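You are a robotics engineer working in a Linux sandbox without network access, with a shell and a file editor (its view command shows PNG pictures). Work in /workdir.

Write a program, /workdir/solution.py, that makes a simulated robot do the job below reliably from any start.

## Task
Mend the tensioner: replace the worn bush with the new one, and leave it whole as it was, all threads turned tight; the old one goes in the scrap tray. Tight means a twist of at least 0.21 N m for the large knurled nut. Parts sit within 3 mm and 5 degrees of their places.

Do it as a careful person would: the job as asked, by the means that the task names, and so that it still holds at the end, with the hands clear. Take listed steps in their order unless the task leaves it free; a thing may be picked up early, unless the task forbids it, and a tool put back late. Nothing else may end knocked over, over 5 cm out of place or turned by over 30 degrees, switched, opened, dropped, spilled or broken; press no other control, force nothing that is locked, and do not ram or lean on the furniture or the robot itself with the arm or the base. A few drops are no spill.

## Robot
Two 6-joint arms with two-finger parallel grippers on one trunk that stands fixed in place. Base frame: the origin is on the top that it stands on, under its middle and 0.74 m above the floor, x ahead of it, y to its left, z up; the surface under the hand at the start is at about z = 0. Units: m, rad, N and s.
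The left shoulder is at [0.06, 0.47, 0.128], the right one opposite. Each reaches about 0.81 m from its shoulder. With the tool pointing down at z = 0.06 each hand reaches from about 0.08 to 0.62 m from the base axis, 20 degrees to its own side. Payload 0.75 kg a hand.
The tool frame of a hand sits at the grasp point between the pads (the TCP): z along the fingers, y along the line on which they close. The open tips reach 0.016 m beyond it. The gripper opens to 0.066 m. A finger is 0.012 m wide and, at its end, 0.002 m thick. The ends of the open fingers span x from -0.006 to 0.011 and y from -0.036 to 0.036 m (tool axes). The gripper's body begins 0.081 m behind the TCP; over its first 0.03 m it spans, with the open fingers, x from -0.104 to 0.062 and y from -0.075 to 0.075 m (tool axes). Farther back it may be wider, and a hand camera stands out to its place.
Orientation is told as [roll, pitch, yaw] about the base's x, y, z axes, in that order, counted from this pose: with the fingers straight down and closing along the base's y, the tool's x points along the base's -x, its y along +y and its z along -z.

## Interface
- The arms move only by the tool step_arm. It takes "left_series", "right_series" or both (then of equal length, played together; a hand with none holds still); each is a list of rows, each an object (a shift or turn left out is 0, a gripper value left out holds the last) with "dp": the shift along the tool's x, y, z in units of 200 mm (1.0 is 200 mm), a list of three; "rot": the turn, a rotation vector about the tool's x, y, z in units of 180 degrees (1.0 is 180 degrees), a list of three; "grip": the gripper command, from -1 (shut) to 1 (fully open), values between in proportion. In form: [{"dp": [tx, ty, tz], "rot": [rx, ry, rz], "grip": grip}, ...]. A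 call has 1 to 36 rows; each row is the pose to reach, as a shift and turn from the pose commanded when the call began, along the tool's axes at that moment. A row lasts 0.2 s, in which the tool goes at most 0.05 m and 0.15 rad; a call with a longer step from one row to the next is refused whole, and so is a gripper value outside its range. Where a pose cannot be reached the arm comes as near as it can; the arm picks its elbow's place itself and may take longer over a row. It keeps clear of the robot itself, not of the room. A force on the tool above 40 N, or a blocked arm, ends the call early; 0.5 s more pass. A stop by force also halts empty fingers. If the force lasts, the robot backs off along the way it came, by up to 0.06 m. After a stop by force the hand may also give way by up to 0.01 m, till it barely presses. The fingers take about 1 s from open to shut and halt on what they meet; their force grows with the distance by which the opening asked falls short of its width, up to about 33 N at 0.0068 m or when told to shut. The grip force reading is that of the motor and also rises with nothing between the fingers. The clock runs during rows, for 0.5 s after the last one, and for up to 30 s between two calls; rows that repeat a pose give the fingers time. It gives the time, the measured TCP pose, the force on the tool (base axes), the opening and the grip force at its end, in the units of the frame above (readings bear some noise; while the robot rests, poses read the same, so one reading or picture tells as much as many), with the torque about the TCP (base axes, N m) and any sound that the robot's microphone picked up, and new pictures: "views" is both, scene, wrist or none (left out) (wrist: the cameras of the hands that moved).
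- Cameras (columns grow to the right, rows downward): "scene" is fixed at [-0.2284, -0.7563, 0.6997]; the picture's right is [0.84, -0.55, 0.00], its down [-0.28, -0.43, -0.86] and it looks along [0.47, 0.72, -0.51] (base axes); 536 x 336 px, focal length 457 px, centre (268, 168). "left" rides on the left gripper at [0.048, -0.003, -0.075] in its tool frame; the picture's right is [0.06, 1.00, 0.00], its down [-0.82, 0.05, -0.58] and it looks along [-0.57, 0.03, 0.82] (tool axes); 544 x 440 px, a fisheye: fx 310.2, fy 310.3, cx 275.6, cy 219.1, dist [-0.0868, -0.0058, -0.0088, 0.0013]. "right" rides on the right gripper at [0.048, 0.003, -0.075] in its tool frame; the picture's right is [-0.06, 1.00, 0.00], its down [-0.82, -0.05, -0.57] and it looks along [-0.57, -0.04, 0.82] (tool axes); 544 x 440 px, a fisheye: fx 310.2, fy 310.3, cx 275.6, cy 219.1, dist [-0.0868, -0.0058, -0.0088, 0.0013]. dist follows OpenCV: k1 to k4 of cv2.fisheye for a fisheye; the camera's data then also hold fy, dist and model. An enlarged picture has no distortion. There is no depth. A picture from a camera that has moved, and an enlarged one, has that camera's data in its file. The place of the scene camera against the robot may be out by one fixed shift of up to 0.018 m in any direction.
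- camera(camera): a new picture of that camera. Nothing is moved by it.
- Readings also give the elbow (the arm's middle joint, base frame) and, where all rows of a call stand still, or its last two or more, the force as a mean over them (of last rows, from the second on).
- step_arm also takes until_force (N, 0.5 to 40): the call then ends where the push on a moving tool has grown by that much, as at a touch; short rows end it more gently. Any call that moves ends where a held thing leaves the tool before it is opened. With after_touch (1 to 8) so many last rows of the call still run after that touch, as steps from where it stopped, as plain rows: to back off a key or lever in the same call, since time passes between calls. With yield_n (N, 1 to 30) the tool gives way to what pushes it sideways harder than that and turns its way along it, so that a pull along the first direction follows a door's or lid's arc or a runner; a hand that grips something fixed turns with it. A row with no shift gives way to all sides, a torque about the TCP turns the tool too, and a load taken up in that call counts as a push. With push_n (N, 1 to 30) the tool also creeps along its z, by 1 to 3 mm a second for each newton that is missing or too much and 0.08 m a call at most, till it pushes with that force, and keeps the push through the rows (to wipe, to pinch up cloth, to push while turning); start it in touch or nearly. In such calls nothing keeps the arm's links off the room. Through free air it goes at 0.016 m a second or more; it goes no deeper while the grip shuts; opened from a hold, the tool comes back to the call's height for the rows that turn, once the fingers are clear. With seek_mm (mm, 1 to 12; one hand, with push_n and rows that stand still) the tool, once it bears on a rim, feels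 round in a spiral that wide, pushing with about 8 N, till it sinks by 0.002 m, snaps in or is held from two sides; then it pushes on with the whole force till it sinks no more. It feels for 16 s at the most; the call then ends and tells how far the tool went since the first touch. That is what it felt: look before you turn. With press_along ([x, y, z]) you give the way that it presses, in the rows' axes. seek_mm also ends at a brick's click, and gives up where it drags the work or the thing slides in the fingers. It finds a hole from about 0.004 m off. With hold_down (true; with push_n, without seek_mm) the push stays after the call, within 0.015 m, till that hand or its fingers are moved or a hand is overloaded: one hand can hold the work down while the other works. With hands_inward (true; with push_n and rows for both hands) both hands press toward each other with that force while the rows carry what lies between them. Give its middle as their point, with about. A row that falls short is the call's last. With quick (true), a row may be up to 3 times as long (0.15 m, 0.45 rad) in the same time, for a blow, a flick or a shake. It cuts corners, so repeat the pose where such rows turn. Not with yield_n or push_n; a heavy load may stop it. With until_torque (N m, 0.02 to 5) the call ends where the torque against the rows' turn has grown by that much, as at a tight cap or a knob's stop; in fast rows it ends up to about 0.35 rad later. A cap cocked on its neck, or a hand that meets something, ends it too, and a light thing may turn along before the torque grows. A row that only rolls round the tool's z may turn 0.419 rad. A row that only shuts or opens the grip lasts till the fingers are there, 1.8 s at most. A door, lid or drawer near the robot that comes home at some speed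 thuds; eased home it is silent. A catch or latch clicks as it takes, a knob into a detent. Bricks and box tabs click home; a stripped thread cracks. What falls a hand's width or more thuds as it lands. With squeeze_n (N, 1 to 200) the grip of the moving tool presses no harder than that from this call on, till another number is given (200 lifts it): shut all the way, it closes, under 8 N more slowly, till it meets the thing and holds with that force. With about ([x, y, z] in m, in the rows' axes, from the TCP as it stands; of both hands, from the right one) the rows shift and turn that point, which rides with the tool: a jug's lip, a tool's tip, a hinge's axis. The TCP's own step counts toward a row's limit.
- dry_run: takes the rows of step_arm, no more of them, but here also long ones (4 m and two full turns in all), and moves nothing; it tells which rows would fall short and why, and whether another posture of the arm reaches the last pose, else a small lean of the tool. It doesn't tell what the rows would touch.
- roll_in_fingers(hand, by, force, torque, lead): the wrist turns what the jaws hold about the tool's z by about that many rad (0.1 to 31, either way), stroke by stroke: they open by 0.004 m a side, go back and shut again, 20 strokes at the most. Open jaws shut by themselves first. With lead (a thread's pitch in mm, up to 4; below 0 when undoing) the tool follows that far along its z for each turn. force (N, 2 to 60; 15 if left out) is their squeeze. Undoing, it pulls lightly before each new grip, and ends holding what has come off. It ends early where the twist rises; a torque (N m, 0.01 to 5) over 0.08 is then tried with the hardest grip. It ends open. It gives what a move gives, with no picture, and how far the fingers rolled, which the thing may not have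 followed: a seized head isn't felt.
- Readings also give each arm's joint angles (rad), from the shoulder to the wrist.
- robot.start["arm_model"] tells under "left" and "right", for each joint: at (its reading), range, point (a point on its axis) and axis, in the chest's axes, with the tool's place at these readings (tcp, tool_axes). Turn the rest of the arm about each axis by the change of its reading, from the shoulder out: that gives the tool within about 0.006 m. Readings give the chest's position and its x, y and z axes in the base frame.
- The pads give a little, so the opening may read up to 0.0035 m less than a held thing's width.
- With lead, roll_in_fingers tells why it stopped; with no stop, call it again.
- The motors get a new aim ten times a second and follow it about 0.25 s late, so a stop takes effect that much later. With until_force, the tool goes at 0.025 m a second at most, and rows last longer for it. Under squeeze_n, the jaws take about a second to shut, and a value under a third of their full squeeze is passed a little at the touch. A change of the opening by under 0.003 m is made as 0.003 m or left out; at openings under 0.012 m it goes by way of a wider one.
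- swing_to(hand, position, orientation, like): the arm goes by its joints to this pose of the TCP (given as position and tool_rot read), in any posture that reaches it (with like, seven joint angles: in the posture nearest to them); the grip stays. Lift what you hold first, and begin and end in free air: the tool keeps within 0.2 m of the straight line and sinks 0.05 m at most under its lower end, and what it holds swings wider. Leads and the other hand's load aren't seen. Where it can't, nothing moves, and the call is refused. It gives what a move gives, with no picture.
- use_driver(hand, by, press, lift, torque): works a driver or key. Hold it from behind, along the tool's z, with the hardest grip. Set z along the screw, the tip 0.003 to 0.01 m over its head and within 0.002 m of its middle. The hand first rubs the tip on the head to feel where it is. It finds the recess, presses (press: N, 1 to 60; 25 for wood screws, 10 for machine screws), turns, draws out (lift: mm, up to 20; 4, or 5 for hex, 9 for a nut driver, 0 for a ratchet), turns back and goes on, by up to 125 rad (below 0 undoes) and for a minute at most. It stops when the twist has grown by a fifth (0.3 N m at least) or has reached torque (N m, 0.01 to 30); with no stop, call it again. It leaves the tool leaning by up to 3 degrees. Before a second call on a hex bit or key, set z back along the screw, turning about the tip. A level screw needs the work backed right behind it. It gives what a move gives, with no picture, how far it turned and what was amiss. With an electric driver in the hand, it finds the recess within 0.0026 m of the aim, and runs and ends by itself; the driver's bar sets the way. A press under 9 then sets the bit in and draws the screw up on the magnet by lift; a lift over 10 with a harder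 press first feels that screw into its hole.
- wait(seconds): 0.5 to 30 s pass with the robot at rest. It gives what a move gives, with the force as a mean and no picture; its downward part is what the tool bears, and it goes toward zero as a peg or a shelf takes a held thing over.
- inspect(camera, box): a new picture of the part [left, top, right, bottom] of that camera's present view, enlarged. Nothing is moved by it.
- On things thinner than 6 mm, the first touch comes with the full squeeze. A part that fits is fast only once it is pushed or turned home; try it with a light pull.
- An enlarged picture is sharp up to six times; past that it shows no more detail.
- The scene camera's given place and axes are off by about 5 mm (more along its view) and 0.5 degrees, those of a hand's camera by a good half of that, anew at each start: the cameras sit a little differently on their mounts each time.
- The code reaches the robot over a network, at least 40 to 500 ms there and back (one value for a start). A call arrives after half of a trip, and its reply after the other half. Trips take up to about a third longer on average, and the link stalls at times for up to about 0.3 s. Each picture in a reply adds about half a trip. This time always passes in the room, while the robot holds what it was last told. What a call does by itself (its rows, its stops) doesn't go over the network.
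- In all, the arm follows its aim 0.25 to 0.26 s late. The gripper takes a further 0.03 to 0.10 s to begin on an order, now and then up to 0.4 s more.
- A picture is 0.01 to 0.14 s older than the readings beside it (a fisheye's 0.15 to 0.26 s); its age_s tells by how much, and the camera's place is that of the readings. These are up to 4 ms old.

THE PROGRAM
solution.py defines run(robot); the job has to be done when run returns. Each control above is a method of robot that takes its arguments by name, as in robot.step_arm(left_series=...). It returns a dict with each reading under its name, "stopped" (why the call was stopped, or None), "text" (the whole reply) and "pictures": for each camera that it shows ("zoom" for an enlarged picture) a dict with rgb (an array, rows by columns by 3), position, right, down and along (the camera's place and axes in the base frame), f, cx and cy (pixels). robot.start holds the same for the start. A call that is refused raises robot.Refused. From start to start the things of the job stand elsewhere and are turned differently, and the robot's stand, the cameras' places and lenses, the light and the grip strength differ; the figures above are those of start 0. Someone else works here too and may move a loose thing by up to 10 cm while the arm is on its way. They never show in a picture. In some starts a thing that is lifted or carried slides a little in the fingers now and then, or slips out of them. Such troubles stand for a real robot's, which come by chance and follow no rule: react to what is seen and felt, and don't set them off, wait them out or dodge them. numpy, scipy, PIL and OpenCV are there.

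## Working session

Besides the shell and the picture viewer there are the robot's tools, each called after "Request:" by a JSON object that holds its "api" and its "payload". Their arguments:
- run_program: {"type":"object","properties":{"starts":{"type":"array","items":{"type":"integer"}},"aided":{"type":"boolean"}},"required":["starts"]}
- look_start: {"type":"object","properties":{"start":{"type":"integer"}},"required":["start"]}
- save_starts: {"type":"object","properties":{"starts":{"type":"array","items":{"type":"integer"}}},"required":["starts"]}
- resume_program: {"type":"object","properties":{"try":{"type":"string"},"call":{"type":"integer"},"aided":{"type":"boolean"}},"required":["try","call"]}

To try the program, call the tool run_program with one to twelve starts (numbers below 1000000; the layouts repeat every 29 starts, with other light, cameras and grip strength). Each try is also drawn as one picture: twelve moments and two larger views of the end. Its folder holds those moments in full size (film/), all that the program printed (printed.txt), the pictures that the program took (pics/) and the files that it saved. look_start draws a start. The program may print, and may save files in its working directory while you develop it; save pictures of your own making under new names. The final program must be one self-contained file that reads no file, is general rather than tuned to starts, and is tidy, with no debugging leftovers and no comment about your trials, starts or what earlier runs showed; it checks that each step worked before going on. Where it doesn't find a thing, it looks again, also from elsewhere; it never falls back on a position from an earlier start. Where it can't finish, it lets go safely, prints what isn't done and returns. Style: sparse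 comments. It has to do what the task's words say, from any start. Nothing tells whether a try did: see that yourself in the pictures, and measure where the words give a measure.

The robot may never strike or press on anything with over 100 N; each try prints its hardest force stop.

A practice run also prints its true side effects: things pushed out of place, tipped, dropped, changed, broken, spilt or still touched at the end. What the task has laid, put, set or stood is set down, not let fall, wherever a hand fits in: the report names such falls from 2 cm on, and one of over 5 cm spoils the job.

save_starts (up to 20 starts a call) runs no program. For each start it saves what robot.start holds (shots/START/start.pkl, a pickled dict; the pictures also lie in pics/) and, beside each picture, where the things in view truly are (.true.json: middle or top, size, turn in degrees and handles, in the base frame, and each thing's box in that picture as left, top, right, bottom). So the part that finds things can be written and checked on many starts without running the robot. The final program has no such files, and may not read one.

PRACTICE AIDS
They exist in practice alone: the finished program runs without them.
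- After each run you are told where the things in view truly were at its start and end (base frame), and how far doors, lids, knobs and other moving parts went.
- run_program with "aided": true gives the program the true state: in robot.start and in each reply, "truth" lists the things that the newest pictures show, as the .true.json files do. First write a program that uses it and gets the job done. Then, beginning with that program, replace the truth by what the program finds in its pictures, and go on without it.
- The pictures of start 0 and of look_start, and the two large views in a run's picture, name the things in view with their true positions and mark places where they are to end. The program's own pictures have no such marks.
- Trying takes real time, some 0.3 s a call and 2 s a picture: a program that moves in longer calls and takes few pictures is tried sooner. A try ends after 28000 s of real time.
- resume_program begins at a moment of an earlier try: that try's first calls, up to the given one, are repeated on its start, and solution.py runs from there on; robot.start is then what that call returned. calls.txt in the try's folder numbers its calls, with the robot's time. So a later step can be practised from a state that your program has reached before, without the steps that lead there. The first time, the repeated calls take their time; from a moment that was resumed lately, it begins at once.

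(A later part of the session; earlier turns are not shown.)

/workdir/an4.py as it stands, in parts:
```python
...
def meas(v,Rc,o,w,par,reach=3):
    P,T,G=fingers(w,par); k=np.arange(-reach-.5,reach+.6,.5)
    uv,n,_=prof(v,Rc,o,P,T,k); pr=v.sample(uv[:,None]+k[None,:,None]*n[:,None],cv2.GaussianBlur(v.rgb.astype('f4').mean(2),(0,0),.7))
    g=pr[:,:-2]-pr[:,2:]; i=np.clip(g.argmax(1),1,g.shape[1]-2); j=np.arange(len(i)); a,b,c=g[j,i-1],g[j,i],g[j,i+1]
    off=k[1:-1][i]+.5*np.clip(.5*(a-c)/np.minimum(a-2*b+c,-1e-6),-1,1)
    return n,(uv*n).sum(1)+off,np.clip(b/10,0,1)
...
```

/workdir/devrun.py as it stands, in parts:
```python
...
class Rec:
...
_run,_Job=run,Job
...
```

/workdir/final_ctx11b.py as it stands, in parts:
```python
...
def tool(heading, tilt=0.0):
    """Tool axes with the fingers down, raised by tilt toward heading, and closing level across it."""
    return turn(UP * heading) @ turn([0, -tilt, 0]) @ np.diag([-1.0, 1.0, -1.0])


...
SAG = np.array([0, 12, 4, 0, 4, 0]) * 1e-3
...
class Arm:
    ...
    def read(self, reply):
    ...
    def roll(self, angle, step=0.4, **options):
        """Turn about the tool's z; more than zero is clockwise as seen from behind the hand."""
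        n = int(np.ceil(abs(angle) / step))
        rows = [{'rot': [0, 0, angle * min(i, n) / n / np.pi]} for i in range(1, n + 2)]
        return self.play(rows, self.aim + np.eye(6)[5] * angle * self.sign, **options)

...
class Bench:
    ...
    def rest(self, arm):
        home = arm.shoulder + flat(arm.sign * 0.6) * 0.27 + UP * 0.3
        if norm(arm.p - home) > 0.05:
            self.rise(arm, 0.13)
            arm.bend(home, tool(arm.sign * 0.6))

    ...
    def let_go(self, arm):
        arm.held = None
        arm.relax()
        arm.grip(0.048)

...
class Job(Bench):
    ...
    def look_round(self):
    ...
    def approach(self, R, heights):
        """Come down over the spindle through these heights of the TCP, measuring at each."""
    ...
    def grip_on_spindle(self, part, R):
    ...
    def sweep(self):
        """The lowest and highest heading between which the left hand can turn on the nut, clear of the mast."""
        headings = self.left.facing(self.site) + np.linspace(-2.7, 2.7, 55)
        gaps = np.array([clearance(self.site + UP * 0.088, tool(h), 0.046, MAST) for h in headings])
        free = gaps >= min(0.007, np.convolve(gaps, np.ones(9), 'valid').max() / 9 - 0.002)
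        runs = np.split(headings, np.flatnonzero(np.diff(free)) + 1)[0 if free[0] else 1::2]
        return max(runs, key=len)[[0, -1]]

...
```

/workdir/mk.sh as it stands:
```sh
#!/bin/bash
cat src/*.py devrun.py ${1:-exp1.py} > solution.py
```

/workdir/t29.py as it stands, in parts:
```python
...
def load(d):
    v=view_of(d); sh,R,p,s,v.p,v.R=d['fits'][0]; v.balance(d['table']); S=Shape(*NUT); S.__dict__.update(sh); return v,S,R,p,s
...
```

Request:
{"api": "run_program", "payload": {"starts": [4022,4023,4024,4025,4026,4027,4028,4029,4030,4031,4032,4033], "aided": false}}

```text
start 4022: the program ran to its end; ended at 820 s after 571 calls; force stops 0; side effects: none; picture: runs/072_start4022/film.png
truly, at the start (base frame, m): jockey pulley middle [0.16, 0.09, 0.037], turned -90.0 degrees; new bush middle [0.275, 0.074, 0.017], turned 26.0 degrees; steel end collar middle [0.16, 0.09, 0.065], turned -90.0 degrees; large knurled nut middle [0.16, 0.09, 0.077], turned -90.0 degrees; worn bush middle [0.16, 0.09, 0.043], turned -90.0 degrees; scrap tray top [0.168, -0.119, 0.004], turned -93.0 degrees; leaflet middle [0.426, 0.081, 0.133], turned -86.0 degrees; scrap tray middle [0.168, -0.119, 0.015], turned -93.0 degrees; axle grease tin middle [0.55, 0.56, 0.035], turned -5.0 degrees
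truly, at the end (base frame, m): jockey pulley middle [0.16, 0.09, 0.037], turned -102.0 degrees; new bush middle [0.16, 0.09, 0.043], turned 81.0 degrees; steel end collar middle [0.16, 0.09, 0.065], turned -93.0 degrees; large knurled nut middle [0.16, 0.09, 0.077], turned -116.0 degrees; worn bush middle [0.169, -0.124, 0.021], turned 35.0 degrees; scrap tray top [0.168, -0.119, 0.004], turned -93.0 degrees; leaflet middle [0.426, 0.081, 0.133], turned -86.0 degrees; scrap tray middle [0.168, -0.119, 0.015], turned -93.0 degrees; bronze billet middle [0.56, -0.41, 0.031], turned -90.0 degrees; axle grease tin middle [0.55, 0.56, 0.035], turned -5.0 degrees
The bush is replaced and the nut is tight.

start 4023: the program ran to its end; ended at 746 s after 598 calls; force stops 0; side effects: none; picture: runs/072_start4023/film.png
truly, at the start (base frame, m): jockey pulley middle [0.26, 0.04, 0.037], turned -90.0 degrees; new bush middle [0.373, -0.011, 0.017], turned 19.0 degrees; steel end collar middle [0.26, 0.04, 0.065], turned -90.0 degrees; large knurled nut middle [0.26, 0.04, 0.077], turned -90.0 degrees; worn bush middle [0.26, 0.04, 0.043], turned -90.0 degrees; scrap tray top [0.223, -0.259, 0.004], turned -53.0 degrees; scrap tray middle [0.223, -0.259, 0.015], turned -53.0 degrees; leaflet middle [0.556, -0.049, 0.133], turned -104.0 degrees
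truly, at the end (base frame, m): jockey pulley middle [0.26, 0.04, 0.037], turned -89.0 degrees; new bush middle [0.26, 0.04, 0.043], turned 3.0 degrees; steel end collar middle [0.26, 0.039, 0.065], turned -93.0 degrees; large knurled nut middle [0.26, 0.04, 0.077], turned -90.0 degrees; worn bush middle [0.225, -0.26, 0.021], turned 84.0 degrees; scrap tray top [0.223, -0.259, 0.004], turned -53.0 degrees; scrap tray middle [0.223, -0.259, 0.015], turned -53.0 degrees; leaflet middle [0.556, -0.049, 0.133], turned -104.0 degrees
The bush is replaced and the nut is tight.

start 4024: the program ran to its end; ended at 712 s after 578 calls; force stops 0; side effects: none; picture: runs/072_start4024/film.png
truly, at the start (base frame, m): jockey pulley middle [0.26, 0.09, 0.037], turned -90.0 degrees; new bush middle [0.159, 0.009, 0.017], turned 75.0 degrees; steel end collar middle [0.26, 0.09, 0.065], turned -90.0 degrees; large knurled nut middle [0.26, 0.09, 0.077], turned -90.0 degrees; worn bush middle [0.26, 0.09, 0.043], turned -90.0 degrees; scrap tray top [0.28, -0.209, 0.004], turned -126.0 degrees; leaflet middle [0.497, 0.194, 0.133], turned -78.0 degrees; scrap tray middle [0.28, -0.209, 0.015], turned -126.0 degrees
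truly, at the end (base frame, m): jockey pulley middle [0.26, 0.09, 0.037], turned -84.0 degrees; new bush middle [0.26, 0.09, 0.043], turned 105.0 degrees; steel end collar middle [0.26, 0.09, 0.065], turned -77.0 degrees; large knurled nut middle [0.26, 0.09, 0.077], turned -105.0 degrees; worn bush middle [0.278, -0.217, 0.021], turned 59.0 degrees; scrap tray top [0.28, -0.209, 0.004], turned -126.0 degrees; scrap tray middle [0.28, -0.209, 0.015], turned -126.0 degrees; leaflet middle [0.497, 0.194, 0.133], turned -78.0 degrees
The bush is replaced and the nut is tight.

start 4025: the program ran to its end; ended at 719 s after 556 calls; force stops 0; side effects: none; picture: runs/072_start4025/film.png
truly, at the start (base frame, m): jockey pulley middle [0.21, 0.04, 0.037], turned -90.0 degrees; new bush middle [0.265, -0.072, 0.017], turned -10.0 degrees; steel end collar middle [0.21, 0.04, 0.065], turned -90.0 degrees; large knurled nut middle [0.21, 0.04, 0.077], turned -90.0 degrees; worn bush middle [0.21, 0.04, 0.043], turned -90.0 degrees; scrap tray top [0.074, -0.158, 0.004], turned -67.0 degrees; leaflet middle [0.478, -0.073, 0.133], turned -99.0 degrees; scrap tray middle [0.074, -0.158, 0.015], turned -67.0 degrees
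truly, at the end (base frame, m): jockey pulley middle [0.21, 0.04, 0.037], turned -85.0 degrees; new bush middle [0.21, 0.04, 0.043], turned -3.0 degrees; steel end collar middle [0.21, 0.04, 0.065], turned -103.0 degrees; large knurled nut middle [0.21, 0.04, 0.077], turned -104.0 degrees; worn bush middle [0.07, -0.159, 0.021], turned 132.0 degrees; scrap tray top [0.074, -0.158, 0.004], turned -67.0 degrees; leaflet middle [0.478, -0.073, 0.133], turned -99.0 degrees; scrap tray middle [0.074, -0.158, 0.015], turned -67.0 degrees
The bush is replaced and the nut is tight.

start 4026: the program ran to its end; ended at 791 s after 596 calls; force stops 0; side effects: none; picture: runs/072_start4026/film.png
truly, at the start (base frame, m): jockey pulley middle [0.06, 0.09, 0.037], turned -90.0 degrees; new bush middle [0.13, -0.027, 0.017], turned -111.0 degrees; steel end collar middle [0.06, 0.09, 0.065], turned -90.0 degrees; large knurled nut middle [0.06, 0.09, 0.077], turned -90.0 degrees; worn bush middle [0.06, 0.09, 0.043], turned -90.0 degrees; scrap tray top [0.115, -0.177, 0.004], turned -72.0 degrees; bronze billet middle [0.46, -0.41, 0.031], turned -90.0 degrees; leaflet middle [0.399, 0.038, 0.133], turned -89.0 degrees; axle grease tin middle [0.45, 0.56, 0.035], turned -5.0 degrees
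truly, at the end (base frame, m): jockey pulley middle [0.06, 0.09, 0.037], turned -88.0 degrees; new bush middle [0.06, 0.09, 0.043], turned -99.0 degrees; steel end collar middle [0.06, 0.091, 0.065], turned -103.0 degrees; large knurled nut middle [0.06, 0.09, 0.077], turned 56.0 degrees; worn bush middle [0.114, -0.173, 0.021], turned 60.0 degrees; scrap tray top [0.115, -0.177, 0.004], turned -72.0 degrees; bronze billet middle [0.46, -0.41, 0.031], turned -90.0 degrees; scrap tray middle [0.115, -0.177, 0.015], turned -72.0 degrees; leaflet middle [0.399, 0.038, 0.133], turned -89.0 degrees; axle grease tin middle [0.45, 0.56, 0.035], turned -5.0 degrees
The bush is replaced and the nut is tight.

start 4027: the program ran to its end; ended at 744 s after 565 calls; force stops 0; side effects: none; picture: runs/072_start4027/film.png
truly, at the start (base frame, m): jockey pulley middle [0.26, 0.09, 0.037], turned -90.0 degrees; new bush middle [0.361, 0.022, 0.017], turned -32.0 degrees; steel end collar middle [0.26, 0.09, 0.065], turned -90.0 degrees; large knurled nut middle [0.26, 0.09, 0.077], turned -90.0 degrees; worn bush middle [0.26, 0.09, 0.043], turned -90.0 degrees; scrap tray top [0.18, -0.073, 0.004], turned -70.0 degrees; leaflet middle [0.513, -0.047, 0.133], turned -91.0 degrees; scrap tray middle [0.18, -0.073, 0.015], turned -70.0 degrees
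truly, at the end (base frame, m): jockey pulley middle [0.26, 0.091, 0.037], turned -97.0 degrees; new bush middle [0.26, 0.09, 0.043], turned 56.0 degrees; steel end collar middle [0.26, 0.091, 0.065], turned -92.0 degrees; large knurled nut middle [0.26, 0.09, 0.077], turned -87.0 degrees; worn bush middle [0.179, -0.071, 0.021], turned 14.0 degrees; scrap tray top [0.18, -0.073, 0.004], turned -70.0 degrees; scrap tray middle [0.18, -0.073, 0.015], turned -70.0 degrees; leaflet middle [0.513, -0.047, 0.133], turned -91.0 degrees
The bush is replaced and the nut is tight.

start 4028: the program ran to its end; ended at 887 s after 559 calls; force stops 0; side effects: none; picture: runs/072_start4028/film.png
truly, at the start (base frame, m): jockey pulley middle [0.16, 0.09, 0.037], turned -90.0 degrees; new bush middle [0.3, 0.106, 0.017], turned -80.0 degrees; steel end collar middle [0.16, 0.09, 0.065], turned -90.0 degrees; large knurled nut middle [0.16, 0.09, 0.077], turned -90.0 degrees; worn bush middle [0.16, 0.09, 0.043], turned -90.0 degrees; scrap tray top [0.279, -0.08, 0.004], turned 49.0 degrees; bronze billet middle [0.56, -0.41, 0.031], turned -90.0 degrees; leaflet middle [0.503, 0.047, 0.133], turned -87.0 degrees
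truly, at the end (base frame, m): jockey pulley middle [0.16, 0.09, 0.037], turned -77.0 degrees; new bush middle [0.16, 0.09, 0.043], turned -79.0 degrees; steel end collar middle [0.16, 0.09, 0.065], turned -84.0 degrees; large knurled nut middle [0.16, 0.09, 0.077], turned -110.0 degrees; worn bush middle [0.278, -0.083, 0.021], turned 108.0 degrees; scrap tray top [0.279, -0.08, 0.004], turned 49.0 degrees; scrap tray middle [0.279, -0.08, 0.015], turned 49.0 degrees; bronze billet middle [0.56, -0.41, 0.031], turned -90.0 degrees; leaflet middle [0.503, 0.047, 0.133], turned -87.0 degrees; axle grease tin middle [0.55, 0.56, 0.035], turned -5.0 degrees
The bush is replaced and the nut is tight.

start 4029: the program ran to its end; ended at 825 s after 553 calls; force stops 0; side effects: none; picture: runs/072_start4029/film.png
truly, at the start (base frame, m): jockey pulley middle [0.26, 0.09, 0.037], turned -90.0 degrees; new bush middle [0.218, -0.039, 0.017], turned -139.0 degrees; steel end collar middle [0.26, 0.09, 0.065], turned -90.0 degrees; large knurled nut middle [0.26, 0.09, 0.077], turned -90.0 degrees; worn bush middle [0.26, 0.09, 0.043], turned -90.0 degrees; scrap tray top [0.365, -0.216, 0.004], turned -112.0 degrees; scrap tray middle [0.365, -0.216, 0.015], turned -112.0 degrees; leaflet middle [0.555, 0.161, 0.133], turned -82.0 degrees
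truly, at the end (base frame, m): jockey pulley middle [0.26, 0.09, 0.037], turned -105.0 degrees; new bush middle [0.26, 0.09, 0.043], turned -146.0 degrees; steel end collar middle [0.26, 0.09, 0.065], turned -70.0 degrees; large knurled nut middle [0.26, 0.09, 0.077], turned -89.0 degrees; worn bush middle [0.365, -0.216, 0.021], turned 1.0 degrees; scrap tray top [0.365, -0.216, 0.004], turned -112.0 degrees; scrap tray middle [0.365, -0.216, 0.015], turned -112.0 degrees; leaflet middle [0.555, 0.161, 0.133], turned -82.0 degrees
The bush is replaced and the nut is tight.

start 4030: the program ran to its end; ended at 899 s after 601 calls; force stops 0; side effects: none; picture: runs/072_start4030/film.png
truly, at the start (base frame, m): jockey pulley middle [0.31, 0.04, 0.037], turned -90.0 degrees; new bush middle [0.179, -0.05, 0.017], turned 35.0 degrees; steel end collar middle [0.31, 0.04, 0.065], turned -90.0 degrees; large knurled nut middle [0.31, 0.04, 0.077], turned -90.0 degrees; worn bush middle [0.31, 0.04, 0.043], turned -90.0 degrees; scrap tray top [0.36, -0.124, 0.004], turned 85.0 degrees; scrap tray middle [0.36, -0.124, 0.015], turned 85.0 degrees; leaflet middle [0.626, 0.007, 0.133], turned -86.0 degrees
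truly, at the end (base frame, m): jockey pulley middle [0.31, 0.04, 0.037], turned -106.0 degrees; new bush middle [0.31, 0.04, 0.043], turned 58.0 degrees; steel end collar middle [0.31, 0.04, 0.065], turned -93.0 degrees; large knurled nut middle [0.31, 0.04, 0.077], turned -92.0 degrees; worn bush middle [0.356, -0.122, 0.021], turned -162.0 degrees; scrap tray top [0.36, -0.124, 0.004], turned 85.0 degrees; scrap tray middle [0.36, -0.124, 0.015], turned 85.0 degrees
The bush is replaced and the nut is tight.

start 4031: the program ran to its end; ended at 796 s after 554 calls; force stops 0; side effects: none; picture: runs/072_start4031/film.png
truly, at the start (base frame, m): jockey pulley middle [0.16, 0.09, 0.037], turned -90.0 degrees; new bush middle [0.075, 0.152, 0.017], turned -11.0 degrees; steel end collar middle [0.16, 0.09, 0.065], turned -90.0 degrees; large knurled nut middle [0.16, 0.09, 0.077], turned -90.0 degrees; worn bush middle [0.16, 0.09, 0.043], turned -90.0 degrees; scrap tray top [0.139, -0.085, 0.004], turned -115.0 degrees; bronze billet middle [0.56, -0.41, 0.031], turned -90.0 degrees; leaflet middle [0.462, 0.148, 0.133], turned -77.0 degrees; axle grease tin middle [0.55, 0.56, 0.035], turned -5.0 degrees
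truly, at the end (base frame, m): jockey pulley middle [0.16, 0.09, 0.037], turned -87.0 degrees; new bush middle [0.16, 0.09, 0.043], turned 9.0 degrees; steel end collar middle [0.16, 0.09, 0.065], turned -93.0 degrees; large knurled nut middle [0.16, 0.09, 0.077], turned -115.0 degrees; worn bush middle [0.142, -0.085, 0.021], turned 21.0 degrees; scrap tray top [0.139, -0.085, 0.004], turned -115.0 degrees; leaflet middle [0.462, 0.148, 0.133], turned -77.0 degrees; scrap tray middle [0.139, -0.085, 0.015], turned -115.0 degrees; bronze billet middle [0.56, -0.41, 0.031], turned -90.0 degrees
The bush is replaced and the nut is tight.

start 4032: the program ran to its end; ended at 775 s after 516 calls; force stops 0; side effects: none; picture: runs/072_start4032/film.png
truly, at the start (base frame, m): jockey pulley middle [0.26, 0.09, 0.037], turned -90.0 degrees; new bush middle [0.364, 0.068, 0.017], turned 170.0 degrees; steel end collar middle [0.26, 0.09, 0.065], turned -90.0 degrees; large knurled nut middle [0.26, 0.09, 0.077], turned -90.0 degrees; worn bush middle [0.26, 0.09, 0.043], turned -90.0 degrees; scrap tray top [0.298, -0.141, 0.004], turned -80.0 degrees; scrap tray middle [0.298, -0.141, 0.015], turned -80.0 degrees; leaflet middle [0.569, 0.176, 0.133], turned -95.0 degrees
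truly, at the end (base frame, m): jockey pulley middle [0.26, 0.09, 0.037], turned -80.0 degrees; new bush middle [0.26, 0.09, 0.043], turned 165.0 degrees; steel end collar middle [0.26, 0.089, 0.065], turned -93.0 degrees; large knurled nut middle [0.26, 0.09, 0.077], turned -89.0 degrees; worn bush middle [0.294, -0.14, 0.021], turned 123.0 degrees; scrap tray top [0.298, -0.141, 0.004], turned -80.0 degrees; scrap tray middle [0.298, -0.141, 0.015], turned -80.0 degrees; leaflet middle [0.569, 0.176, 0.133], turned -95.0 degrees
The bush is replaced and the nut is tight.

start 4033: the program ran to its end; ended at 817 s after 639 calls; force stops 0; side effects: none; picture: runs/072_start4033/film.png
truly, at the start (base frame, m): jockey pulley middle [0.26, 0.09, 0.037], turned -90.0 degrees; new bush middle [0.135, -0.063, 0.017], turned 81.0 degrees; steel end collar middle [0.26, 0.09, 0.065], turned -90.0 degrees; large knurled nut middle [0.26, 0.09, 0.077], turned -90.0 degrees; worn bush middle [0.26, 0.09, 0.043], turned -90.0 degrees; scrap tray top [0.278, -0.234, 0.004], turned -118.0 degrees; scrap tray middle [0.278, -0.234, 0.015], turned -118.0 degrees; leaflet middle [0.516, 0.009, 0.133], turned -88.0 degrees
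truly, at the end (base frame, m): jockey pulley middle [0.26, 0.09, 0.037], turned -97.0 degrees; new bush middle [0.26, 0.09, 0.043], turned 109.0 degrees; steel end collar middle [0.26, 0.09, 0.065], turned -91.0 degrees; large knurled nut middle [0.26, 0.09, 0.077], turned -100.0 degrees; worn bush middle [0.278, -0.232, 0.021], turned 116.0 degrees; scrap tray top [0.278, -0.234, 0.004], turned -118.0 degrees; scrap tray middle [0.278, -0.234, 0.015], turned -118.0 degrees; leaflet middle [0.516, 0.009, 0.133], turned -88.0 degrees
The bush is replaced and the nut is tight.
```

View /workdir/runs/072_start4030/film.png

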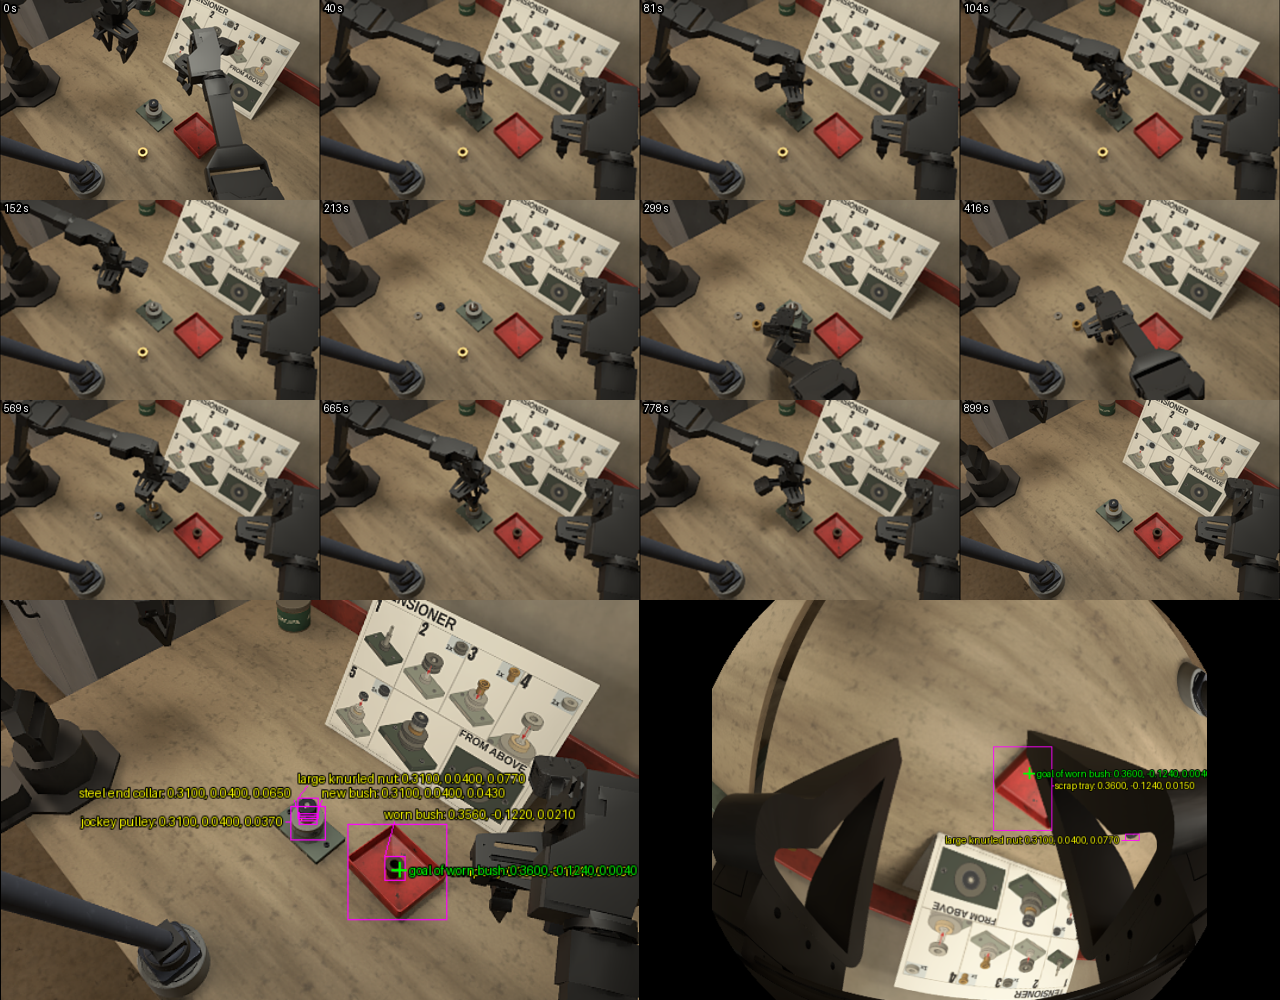

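```bash
cd /workdir; python3 - <<'E'
import glob,json,os,re,numpy as np
for d in sorted(glob.glob('runs/072_*')):
    out=[]
    for f in sorted(glob.glob(d+'/pics/*.json')):
        b=os.path.basename(f)[:-5]; n,k=b.split('_')
        if int(n)<20: continue
        j=json.load(open(f)); z=j['position'][2]
        out.append((int(n),k[0],z))
    print(d[-4:],' '.join('%s%d%s'%(k,z*100,'@%d'%n if z>.26 else '') for n,k,z in out))
E
```

```text
4022 l18 z19 l19 z19 z13 l21 l17 z19 l19 z19 z13 r29@151 z29@152 z21 z16 z13 z13 l22 z22 z16 r29@190 z29@191 r8 r5 r5 l22 l18 l15 z21 l21 z21 z15 z21 z16 z12 z12 r22 r22 z22 r21 z21 z21 z16 z13 z13 z22 l22 l20 z18 l18 l20 z21 z14 z10 z11 z20 l20 z18 l18 z18 l18 z21 z14 z11 z11 z19 l19 z18 l18 l19 l18
4023 l18 z19 l19 z19 z13 l21 l17 z19 l19 z19 z13 r28@154 z28@155 r7 r6 r5 l21 l17 l15 z21 l22 z22 z16 z20 z16 r16 z16 z21 z16 z12 z13 r22 r21 z21 r21 z21 z20 z15 z12 z12 l21 z21 z15 z21 z16 z13 z13 z22 l22 l21 z18 l18 z17 l17 z17 l17 l20 z21 z14 z11 z11 z20 l20 z18 l18 z21 z14 z11 z11 z19 l19 z17 l17 l19 l18
4024 l18 z19 l19 z19 z13 l21 l17 z19 l19 z19 z13 r29@156 z29@157 r8 r4 r5 l22 l18 l16 z22 l22 z22 z15 z21 z16 z13 z13 r22 r22 z22 r21 z21 z21 z16 z13 z12 z22 l22 l21 z18 l18 z17 l17 z18 l18 l20 z21 z14 z10 l10 l29@403 z29@404 z21 z14 z11 z11 z20 l20 z18 l18 z21 z14 z11 z11 z20 l20 z18 l18 l20 l18
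4025 l18 z19 l19 z19 z13 l21 l17 z19 l19 z19 z13 r29@149 z29@150 r8 r5 r5 l21 l18 l15 z21 l22 z22 z16 z21 r21 z21 z16 z13 z13 r22 r22 z22 r21 z21 z19 z15 z11 z11 l21 z21 z15 z21 z16 z13 z13 z22 l22 l20 z18 l18 l19 z21 z13 z10 z10 z19 l19 z18 l18 z21 z14 z11 z11 z19 l19 z18 l18 l19 l18
4026 l18 z19 l19 z19 z13 l21 l17 z19 l19 z19 z13 r28@204 z28@205 r8 r6 r6 l21 l18 l16 z21 l21 z21 z15 z21 z16 z13 z13 r22 r22 z22 r21 z21 z21 z16 z13 z13 z22 l22 l20 z18 l18 l19 z21 z13 z10 z11 z19 l19 z18 l18 z21 z14 z10 z11 z20 l20 z18 l18 l20 l18
4027 l18 z19 l19 z19 z13 l21 l17 z19 l19 z19 z13 r29@154 z29@155 z29@156 z21 z16 z13 z12 l22 z22 z15 r29@192 z29@193 r8 r5 r5 l22 l18 l15 z21 l21 z21 z15 z20 z16 z13 z13 r22 r22 z22 r21 z21 z21 z16 z13 z13 z22 l22 l21 z18 l18 l20 z21 z13 z10 z11 z20 l20 z18 l18 z21 z14 z11 z11 z19 l19 z18 l18 l20 l18
4028 l18 z19 l19 z19 z13 l21 l17 z19 l19 z19 z13 r28@157 z28@158 r7 r6 r6 l21 l18 l15 z22 l21 z21 z15 z20 r20 z20 z16 z13 z13 r21 r21 z21 r21 z21 z21 z16 z13 z13 z22 l22 l21 z18 l18 z18 l18 z17 l17 l19 z21 z14 z11 z11 z20 l20 z18 l18 z22 z14 z11 z11 z19 l19 z18 l18 l19 l18
4029 l18 z19 l19 z19 z13 l21 l17 z19 l19 z19 z13 r29@155 r7 r6 r5 l22 l18 l15 z21 l21 z21 z15 z20 z16 z13 z13 r22 r22 z22 r21 z22 z21 z16 z13 z13 z22 l22 l20 z18 l18 z17 l17 l19 z21 z14 z11 z11 z19 l19 z18 l18 z18 l18 z21 z14 z11 z11 z19 l19 z18 l18 l19 l18
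4030 l18 z19 l19 z19 z13 l21 l17 z19 l20 z20 z13 r29@160 z29@161 z20 l20 z20 z22 z17 z13 z13 l22 z22 z15 r28@207 r8 r6 r5 l21 l17 l15 z21 l21 z21 z15 z20 r20 z20 z16 z13 z13 r22 r21 z21 r21 z21 z21 z16 z13 z13 z22 l22 l21 z18 l18 l20 z21 z14 z10 z11 z19 l19 z18 l18 z21 z14 z11 z11 z19 l19 z18 l18 l19 l18
4031 l22 l18 z19 l19 z19 z13 l20 l17 z19 l19 z19 z13 r29@153 z29@154 r8 r5 r4 l22 l19 l16 z22 l21 l21 z21 z15 z21 z16 z12 z12 r22 r22 z22 r21 z21 z21 z16 z13 z13 z22 l22 l21 z18 l18 l20 z21 z13 z11 z11 z20 l20 z18 l18 z18 l18 z21 z14 z10 z11 z20 l20 z18 l18 l20 l19
4032 l18 z19 l19 z19 z13 l21 l17 z19 l19 z19 z13 r29@152 z29@153 r8 r5 r5 l22 l18 l16 z21 l21 z21 z15 z21 z16 z13 z13 r22 r22 z22 r21 z21 z21 z16 z13 z13 z22 l22 l21 z18 l18 l20 z21 z14 z11 z11 z20 l20 z18 l18 z21 z14 z11 z11 z20 l20 z18 l18 l20 l18
4033 l18 z20 l20 z20 z13 l21 l17 l22 l20 l22 l19 l21 l17 z20 l20 z20 z13 r29@226 z29@227 r8 r5 r5 l22 l18 l16 z22 l22 z22 z16 z22 z16 z13 z13 r22 r22 z22 r22 z22 z21 z16 z13 z13 z22 l22 l21 z18 l18 l19 z21 z14 z11 z11 z20 l20 z18 l18 z21 z14 z11 z11 l29@519 z29@520 z21 z14 z11 z11 z20 l20 z19 l19 l20 l19
```

```bash
cd /workdir && python3 - <<'E'
import glob,os,cv2,numpy as np
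rows=[]
for s,n in ((4024,404),(4033,210),(4033,520)):
    F=[f for f in sorted(glob.glob('runs/072_start%d/pics/*.png'%s)) if 0<int(os.path.basename(f)[:3])<=n]
    if n==210:
        print([os.path.basename(f)[:5] for f in F][-14:]); F=[f for f in F if int(os.path.basename(f)[:3])>100][-11:-3]
    F=F[-7:]
    r=[]
    for f in F:
        im=cv2.resize(cv2.imread(f),(220,200),interpolation=cv2.INTER_AREA)
        cv2.putText(im,'%d %s'%(s,os.path.basename(f)[:5]),(2,14),0,.45,(0,255,255),1); r.append(im)
    rows.append(np.hstack(r))
cv2.imwrite('pics/a.png',np.vstack(rows))
E
sed -n 108,135p runs/072_start4033/calls.txt | tr '\n' ';'
cat > exp_meas.py <<'E'
def run(robot):
  global RB
  s=int(open('/workdir/meas.txt').read())
  base=pickle.load(open('/workdir/shots/%d/start.pkl'%s,'rb')); RB=Rec(robot,base); now=RB.start; RB.start=base; J=RB.job=_Job(RB)
  for A in J.arms: A.read(now); A.aim=A.q+SAG
  J.stack=[J.new,J.collar,J.nut]
  J.look_round()
  low,high=J.sweep(); A=J.left; R=tool((low+high)/2)
  J.approach(R,(0.15,0.112)); J.grip_on_spindle(J.nut,R)
  T=[]
  for i in range(50):
    A.roll(-0.008,0.02); T.append(-A.torque[2])
  print('undo cNm:',' '.join('%.0f'%(t*100) for t in T),'| held %.2f'%np.convolve(T,np.ones(4)/4,'valid').max())
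  J.let_go(A); J.rest(A)
E
./mk.sh exp_meas.py; echo 4031 > meas.txt
```

```text
['093_l', '094_z', '108_z', '113_l', '115_l', '128_l', '132_l', '163_l', '165_l', '188_l', '190_l', '205_z', '208_l', '209_z']
108 164.2 s step_arm;109 165.2 s step_arm;110 166.4 s step_arm;111 167.4 s step_arm;112 168.4 s step_arm;113 169.4 s step_arm;114 170.4 s step_arm;115 171.4 s step_arm;116 172.5 s step_arm;117 173.5 s step_arm;118 174.5 s step_arm;119 175.6 s step_arm;120 176.6 s step_arm;121 177.6 s step_arm;122 178.6 s step_arm;123 179.6 s step_arm;124 180.7 s step_arm;125 182.1 s step_arm;126 183.1 s step_arm;127 184.1 s step_arm;128 185.1 s step_arm;129 186.1 s step_arm;130 187.1 s step_arm;131 188.1 s step_arm;132 189.7 s step_arm;133 190.8 s step_arm;134 191.6 s step_arm;135 191.7 s camera;
```

View /workdir/pics/a.png

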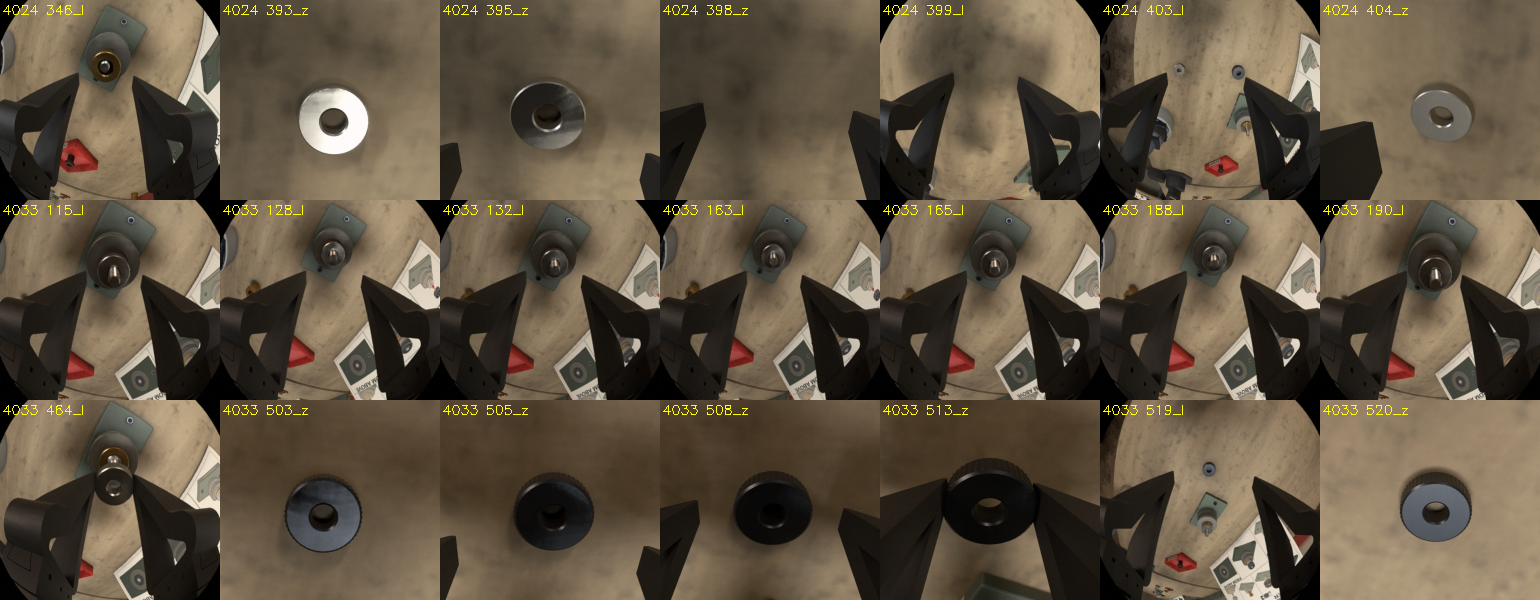

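Request:
{"api": "save_starts", "payload": {"starts": [4026,4031,4033]}}

```text
shots/4026: start.pkl, pics/000_scene.true.json, pics/000_right.true.json, pics/000_left.true.json
shots/4031: start.pkl, pics/000_scene.true.json, pics/000_right.true.json, pics/000_left.true.json
shots/4033: start.pkl, pics/000_scene.true.json, pics/000_right.true.json, pics/000_left.true.json
```

Request:
{"api": "resume_program", "payload": {"try": "072_start4031", "call": 554}}

```text
start 4031: the program ran to its end; ended at 888 s after 73 calls; force stops 0; side effects: none; picture: runs/074_start4031/film.png
truly, at the start (base frame, m): jockey pulley middle [0.16, 0.09, 0.037], turned -90.0 degrees; new bush middle [0.075, 0.152, 0.017], turned -11.0 degrees; steel end collar middle [0.16, 0.09, 0.065], turned -90.0 degrees; large knurled nut middle [0.16, 0.09, 0.077], turned -90.0 degrees; worn bush middle [0.16, 0.09, 0.043], turned -90.0 degrees; scrap tray top [0.139, -0.085, 0.004], turned -115.0 degrees; bronze billet middle [0.56, -0.41, 0.031], turned -90.0 degrees; leaflet middle [0.462, 0.148, 0.133], turned -77.0 degrees; axle grease tin middle [0.55, 0.56, 0.035], turned -5.0 degrees
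truly, at the end (base frame, m): jockey pulley middle [0.16, 0.09, 0.037], turned -87.0 degrees; new bush middle [0.16, 0.09, 0.043], turned 9.0 degrees; steel end collar middle [0.16, 0.09, 0.065], turned -91.0 degrees; large knurled nut middle [0.16, 0.09, 0.077], turned -102.0 degrees; worn bush middle [0.142, -0.085, 0.021], turned 21.0 degrees; scrap tray top [0.139, -0.085, 0.004], turned -115.0 degrees; leaflet middle [0.462, 0.148, 0.133], turned -77.0 degrees; scrap tray middle [0.139, -0.085, 0.015], turned -115.0 degrees; bronze billet middle [0.56, -0.41, 0.031], turned -90.0 degrees
undo cNm: 4 12 17 24 34 33 32 31 33 32 31 33 29 32 25 30 26 26 33 28 29 27 26 29 24 31 32 30 29 31 32 31 28 29 23 16 8 8 7 5 5 5 11 1 1 7 4 4 2 2 | held 0.33
```

```bash
cd /workdir && echo 4026 > meas.txt
```

```text
(no output)
```

Request:
{"api": "resume_program", "payload": {"try": "072_start4026", "call": 596}}

```text
start 4026: the program ran to its end; ended at 878 s after 75 calls; force stops 0; side effects: none; picture: runs/075_start4026/film.png
truly, at the start (base frame, m): jockey pulley middle [0.06, 0.09, 0.037], turned -90.0 degrees; new bush middle [0.13, -0.027, 0.017], turned -111.0 degrees; steel end collar middle [0.06, 0.09, 0.065], turned -90.0 degrees; large knurled nut middle [0.06, 0.09, 0.077], turned -90.0 degrees; worn bush middle [0.06, 0.09, 0.043], turned -90.0 degrees; scrap tray top [0.115, -0.177, 0.004], turned -72.0 degrees; bronze billet middle [0.46, -0.41, 0.031], turned -90.0 degrees; leaflet middle [0.399, 0.038, 0.133], turned -89.0 degrees; axle grease tin middle [0.45, 0.56, 0.035], turned -5.0 degrees
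truly, at the end (base frame, m): jockey pulley middle [0.06, 0.09, 0.037], turned -88.0 degrees; new bush middle [0.06, 0.09, 0.043], turned -99.0 degrees; steel end collar middle [0.06, 0.091, 0.065], turned -102.0 degrees; large knurled nut middle [0.06, 0.09, 0.077], turned 78.0 degrees; worn bush middle [0.114, -0.173, 0.021], turned 60.0 degrees; scrap tray top [0.115, -0.177, 0.004], turned -72.0 degrees; bronze billet middle [0.46, -0.41, 0.031], turned -90.0 degrees; scrap tray middle [0.115, -0.177, 0.015], turned -72.0 degrees; leaflet middle [0.399, 0.038, 0.133], turned -89.0 degrees; axle grease tin middle [0.45, 0.56, 0.035], turned -5.0 degrees
undo cNm: 7 4 12 20 33 28 37 43 41 44 34 31 32 27 10 10 1 4 -1 8 -4 5 7 3 2 6 -0 1 6 5 -0 2 6 1 4 3 5 1 3 1 2 -0 1 7 -0 4 1 3 2 2 | held 0.41
```

```bash
cd /workdir && echo 4033 > meas.txt
```

```text
(no output)
```

Request:
{"api": "resume_program", "payload": {"try": "072_start4033", "call": 639}}

```text
start 4033: the program ran to its end; ended at 902 s after 75 calls; force stops 0; side effects: none; picture: runs/076_start4033/film.png
truly, at the start (base frame, m): jockey pulley middle [0.26, 0.09, 0.037], turned -90.0 degrees; new bush middle [0.135, -0.063, 0.017], turned 81.0 degrees; steel end collar middle [0.26, 0.09, 0.065], turned -90.0 degrees; large knurled nut middle [0.26, 0.09, 0.077], turned -90.0 degrees; worn bush middle [0.26, 0.09, 0.043], turned -90.0 degrees; scrap tray top [0.278, -0.234, 0.004], turned -118.0 degrees; scrap tray middle [0.278, -0.234, 0.015], turned -118.0 degrees; leaflet middle [0.516, 0.009, 0.133], turned -88.0 degrees
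truly, at the end (base frame, m): jockey pulley middle [0.26, 0.09, 0.037], turned -97.0 degrees; new bush middle [0.26, 0.09, 0.043], turned 109.0 degrees; steel end collar middle [0.26, 0.09, 0.065], turned -88.0 degrees; large knurled nut middle [0.26, 0.09, 0.077], turned -83.0 degrees; worn bush middle [0.278, -0.232, 0.021], turned 116.0 degrees; scrap tray top [0.278, -0.234, 0.004], turned -118.0 degrees; scrap tray middle [0.278, -0.234, 0.015], turned -118.0 degrees; leaflet middle [0.516, 0.009, 0.133], turned -88.0 degrees
undo cNm: 10 24 18 23 29 31 30 35 25 35 27 34 31 37 36 30 31 38 29 36 32 34 35 34 34 28 32 27 22 9 3 9 7 7 4 2 1 3 5 5 5 2 5 5 7 4 6 6 7 7 | held 0.34
```

```bash
cd /workdir && cp final_ctx11b.py solution.py && cmp solution.py runs/072_start4033/solution.py && echo "solution.py is the file of run 072" && grep -c "dbg\|pickle\|open(" solution.py
```

```text
solution.py is the file of run 072
0
```

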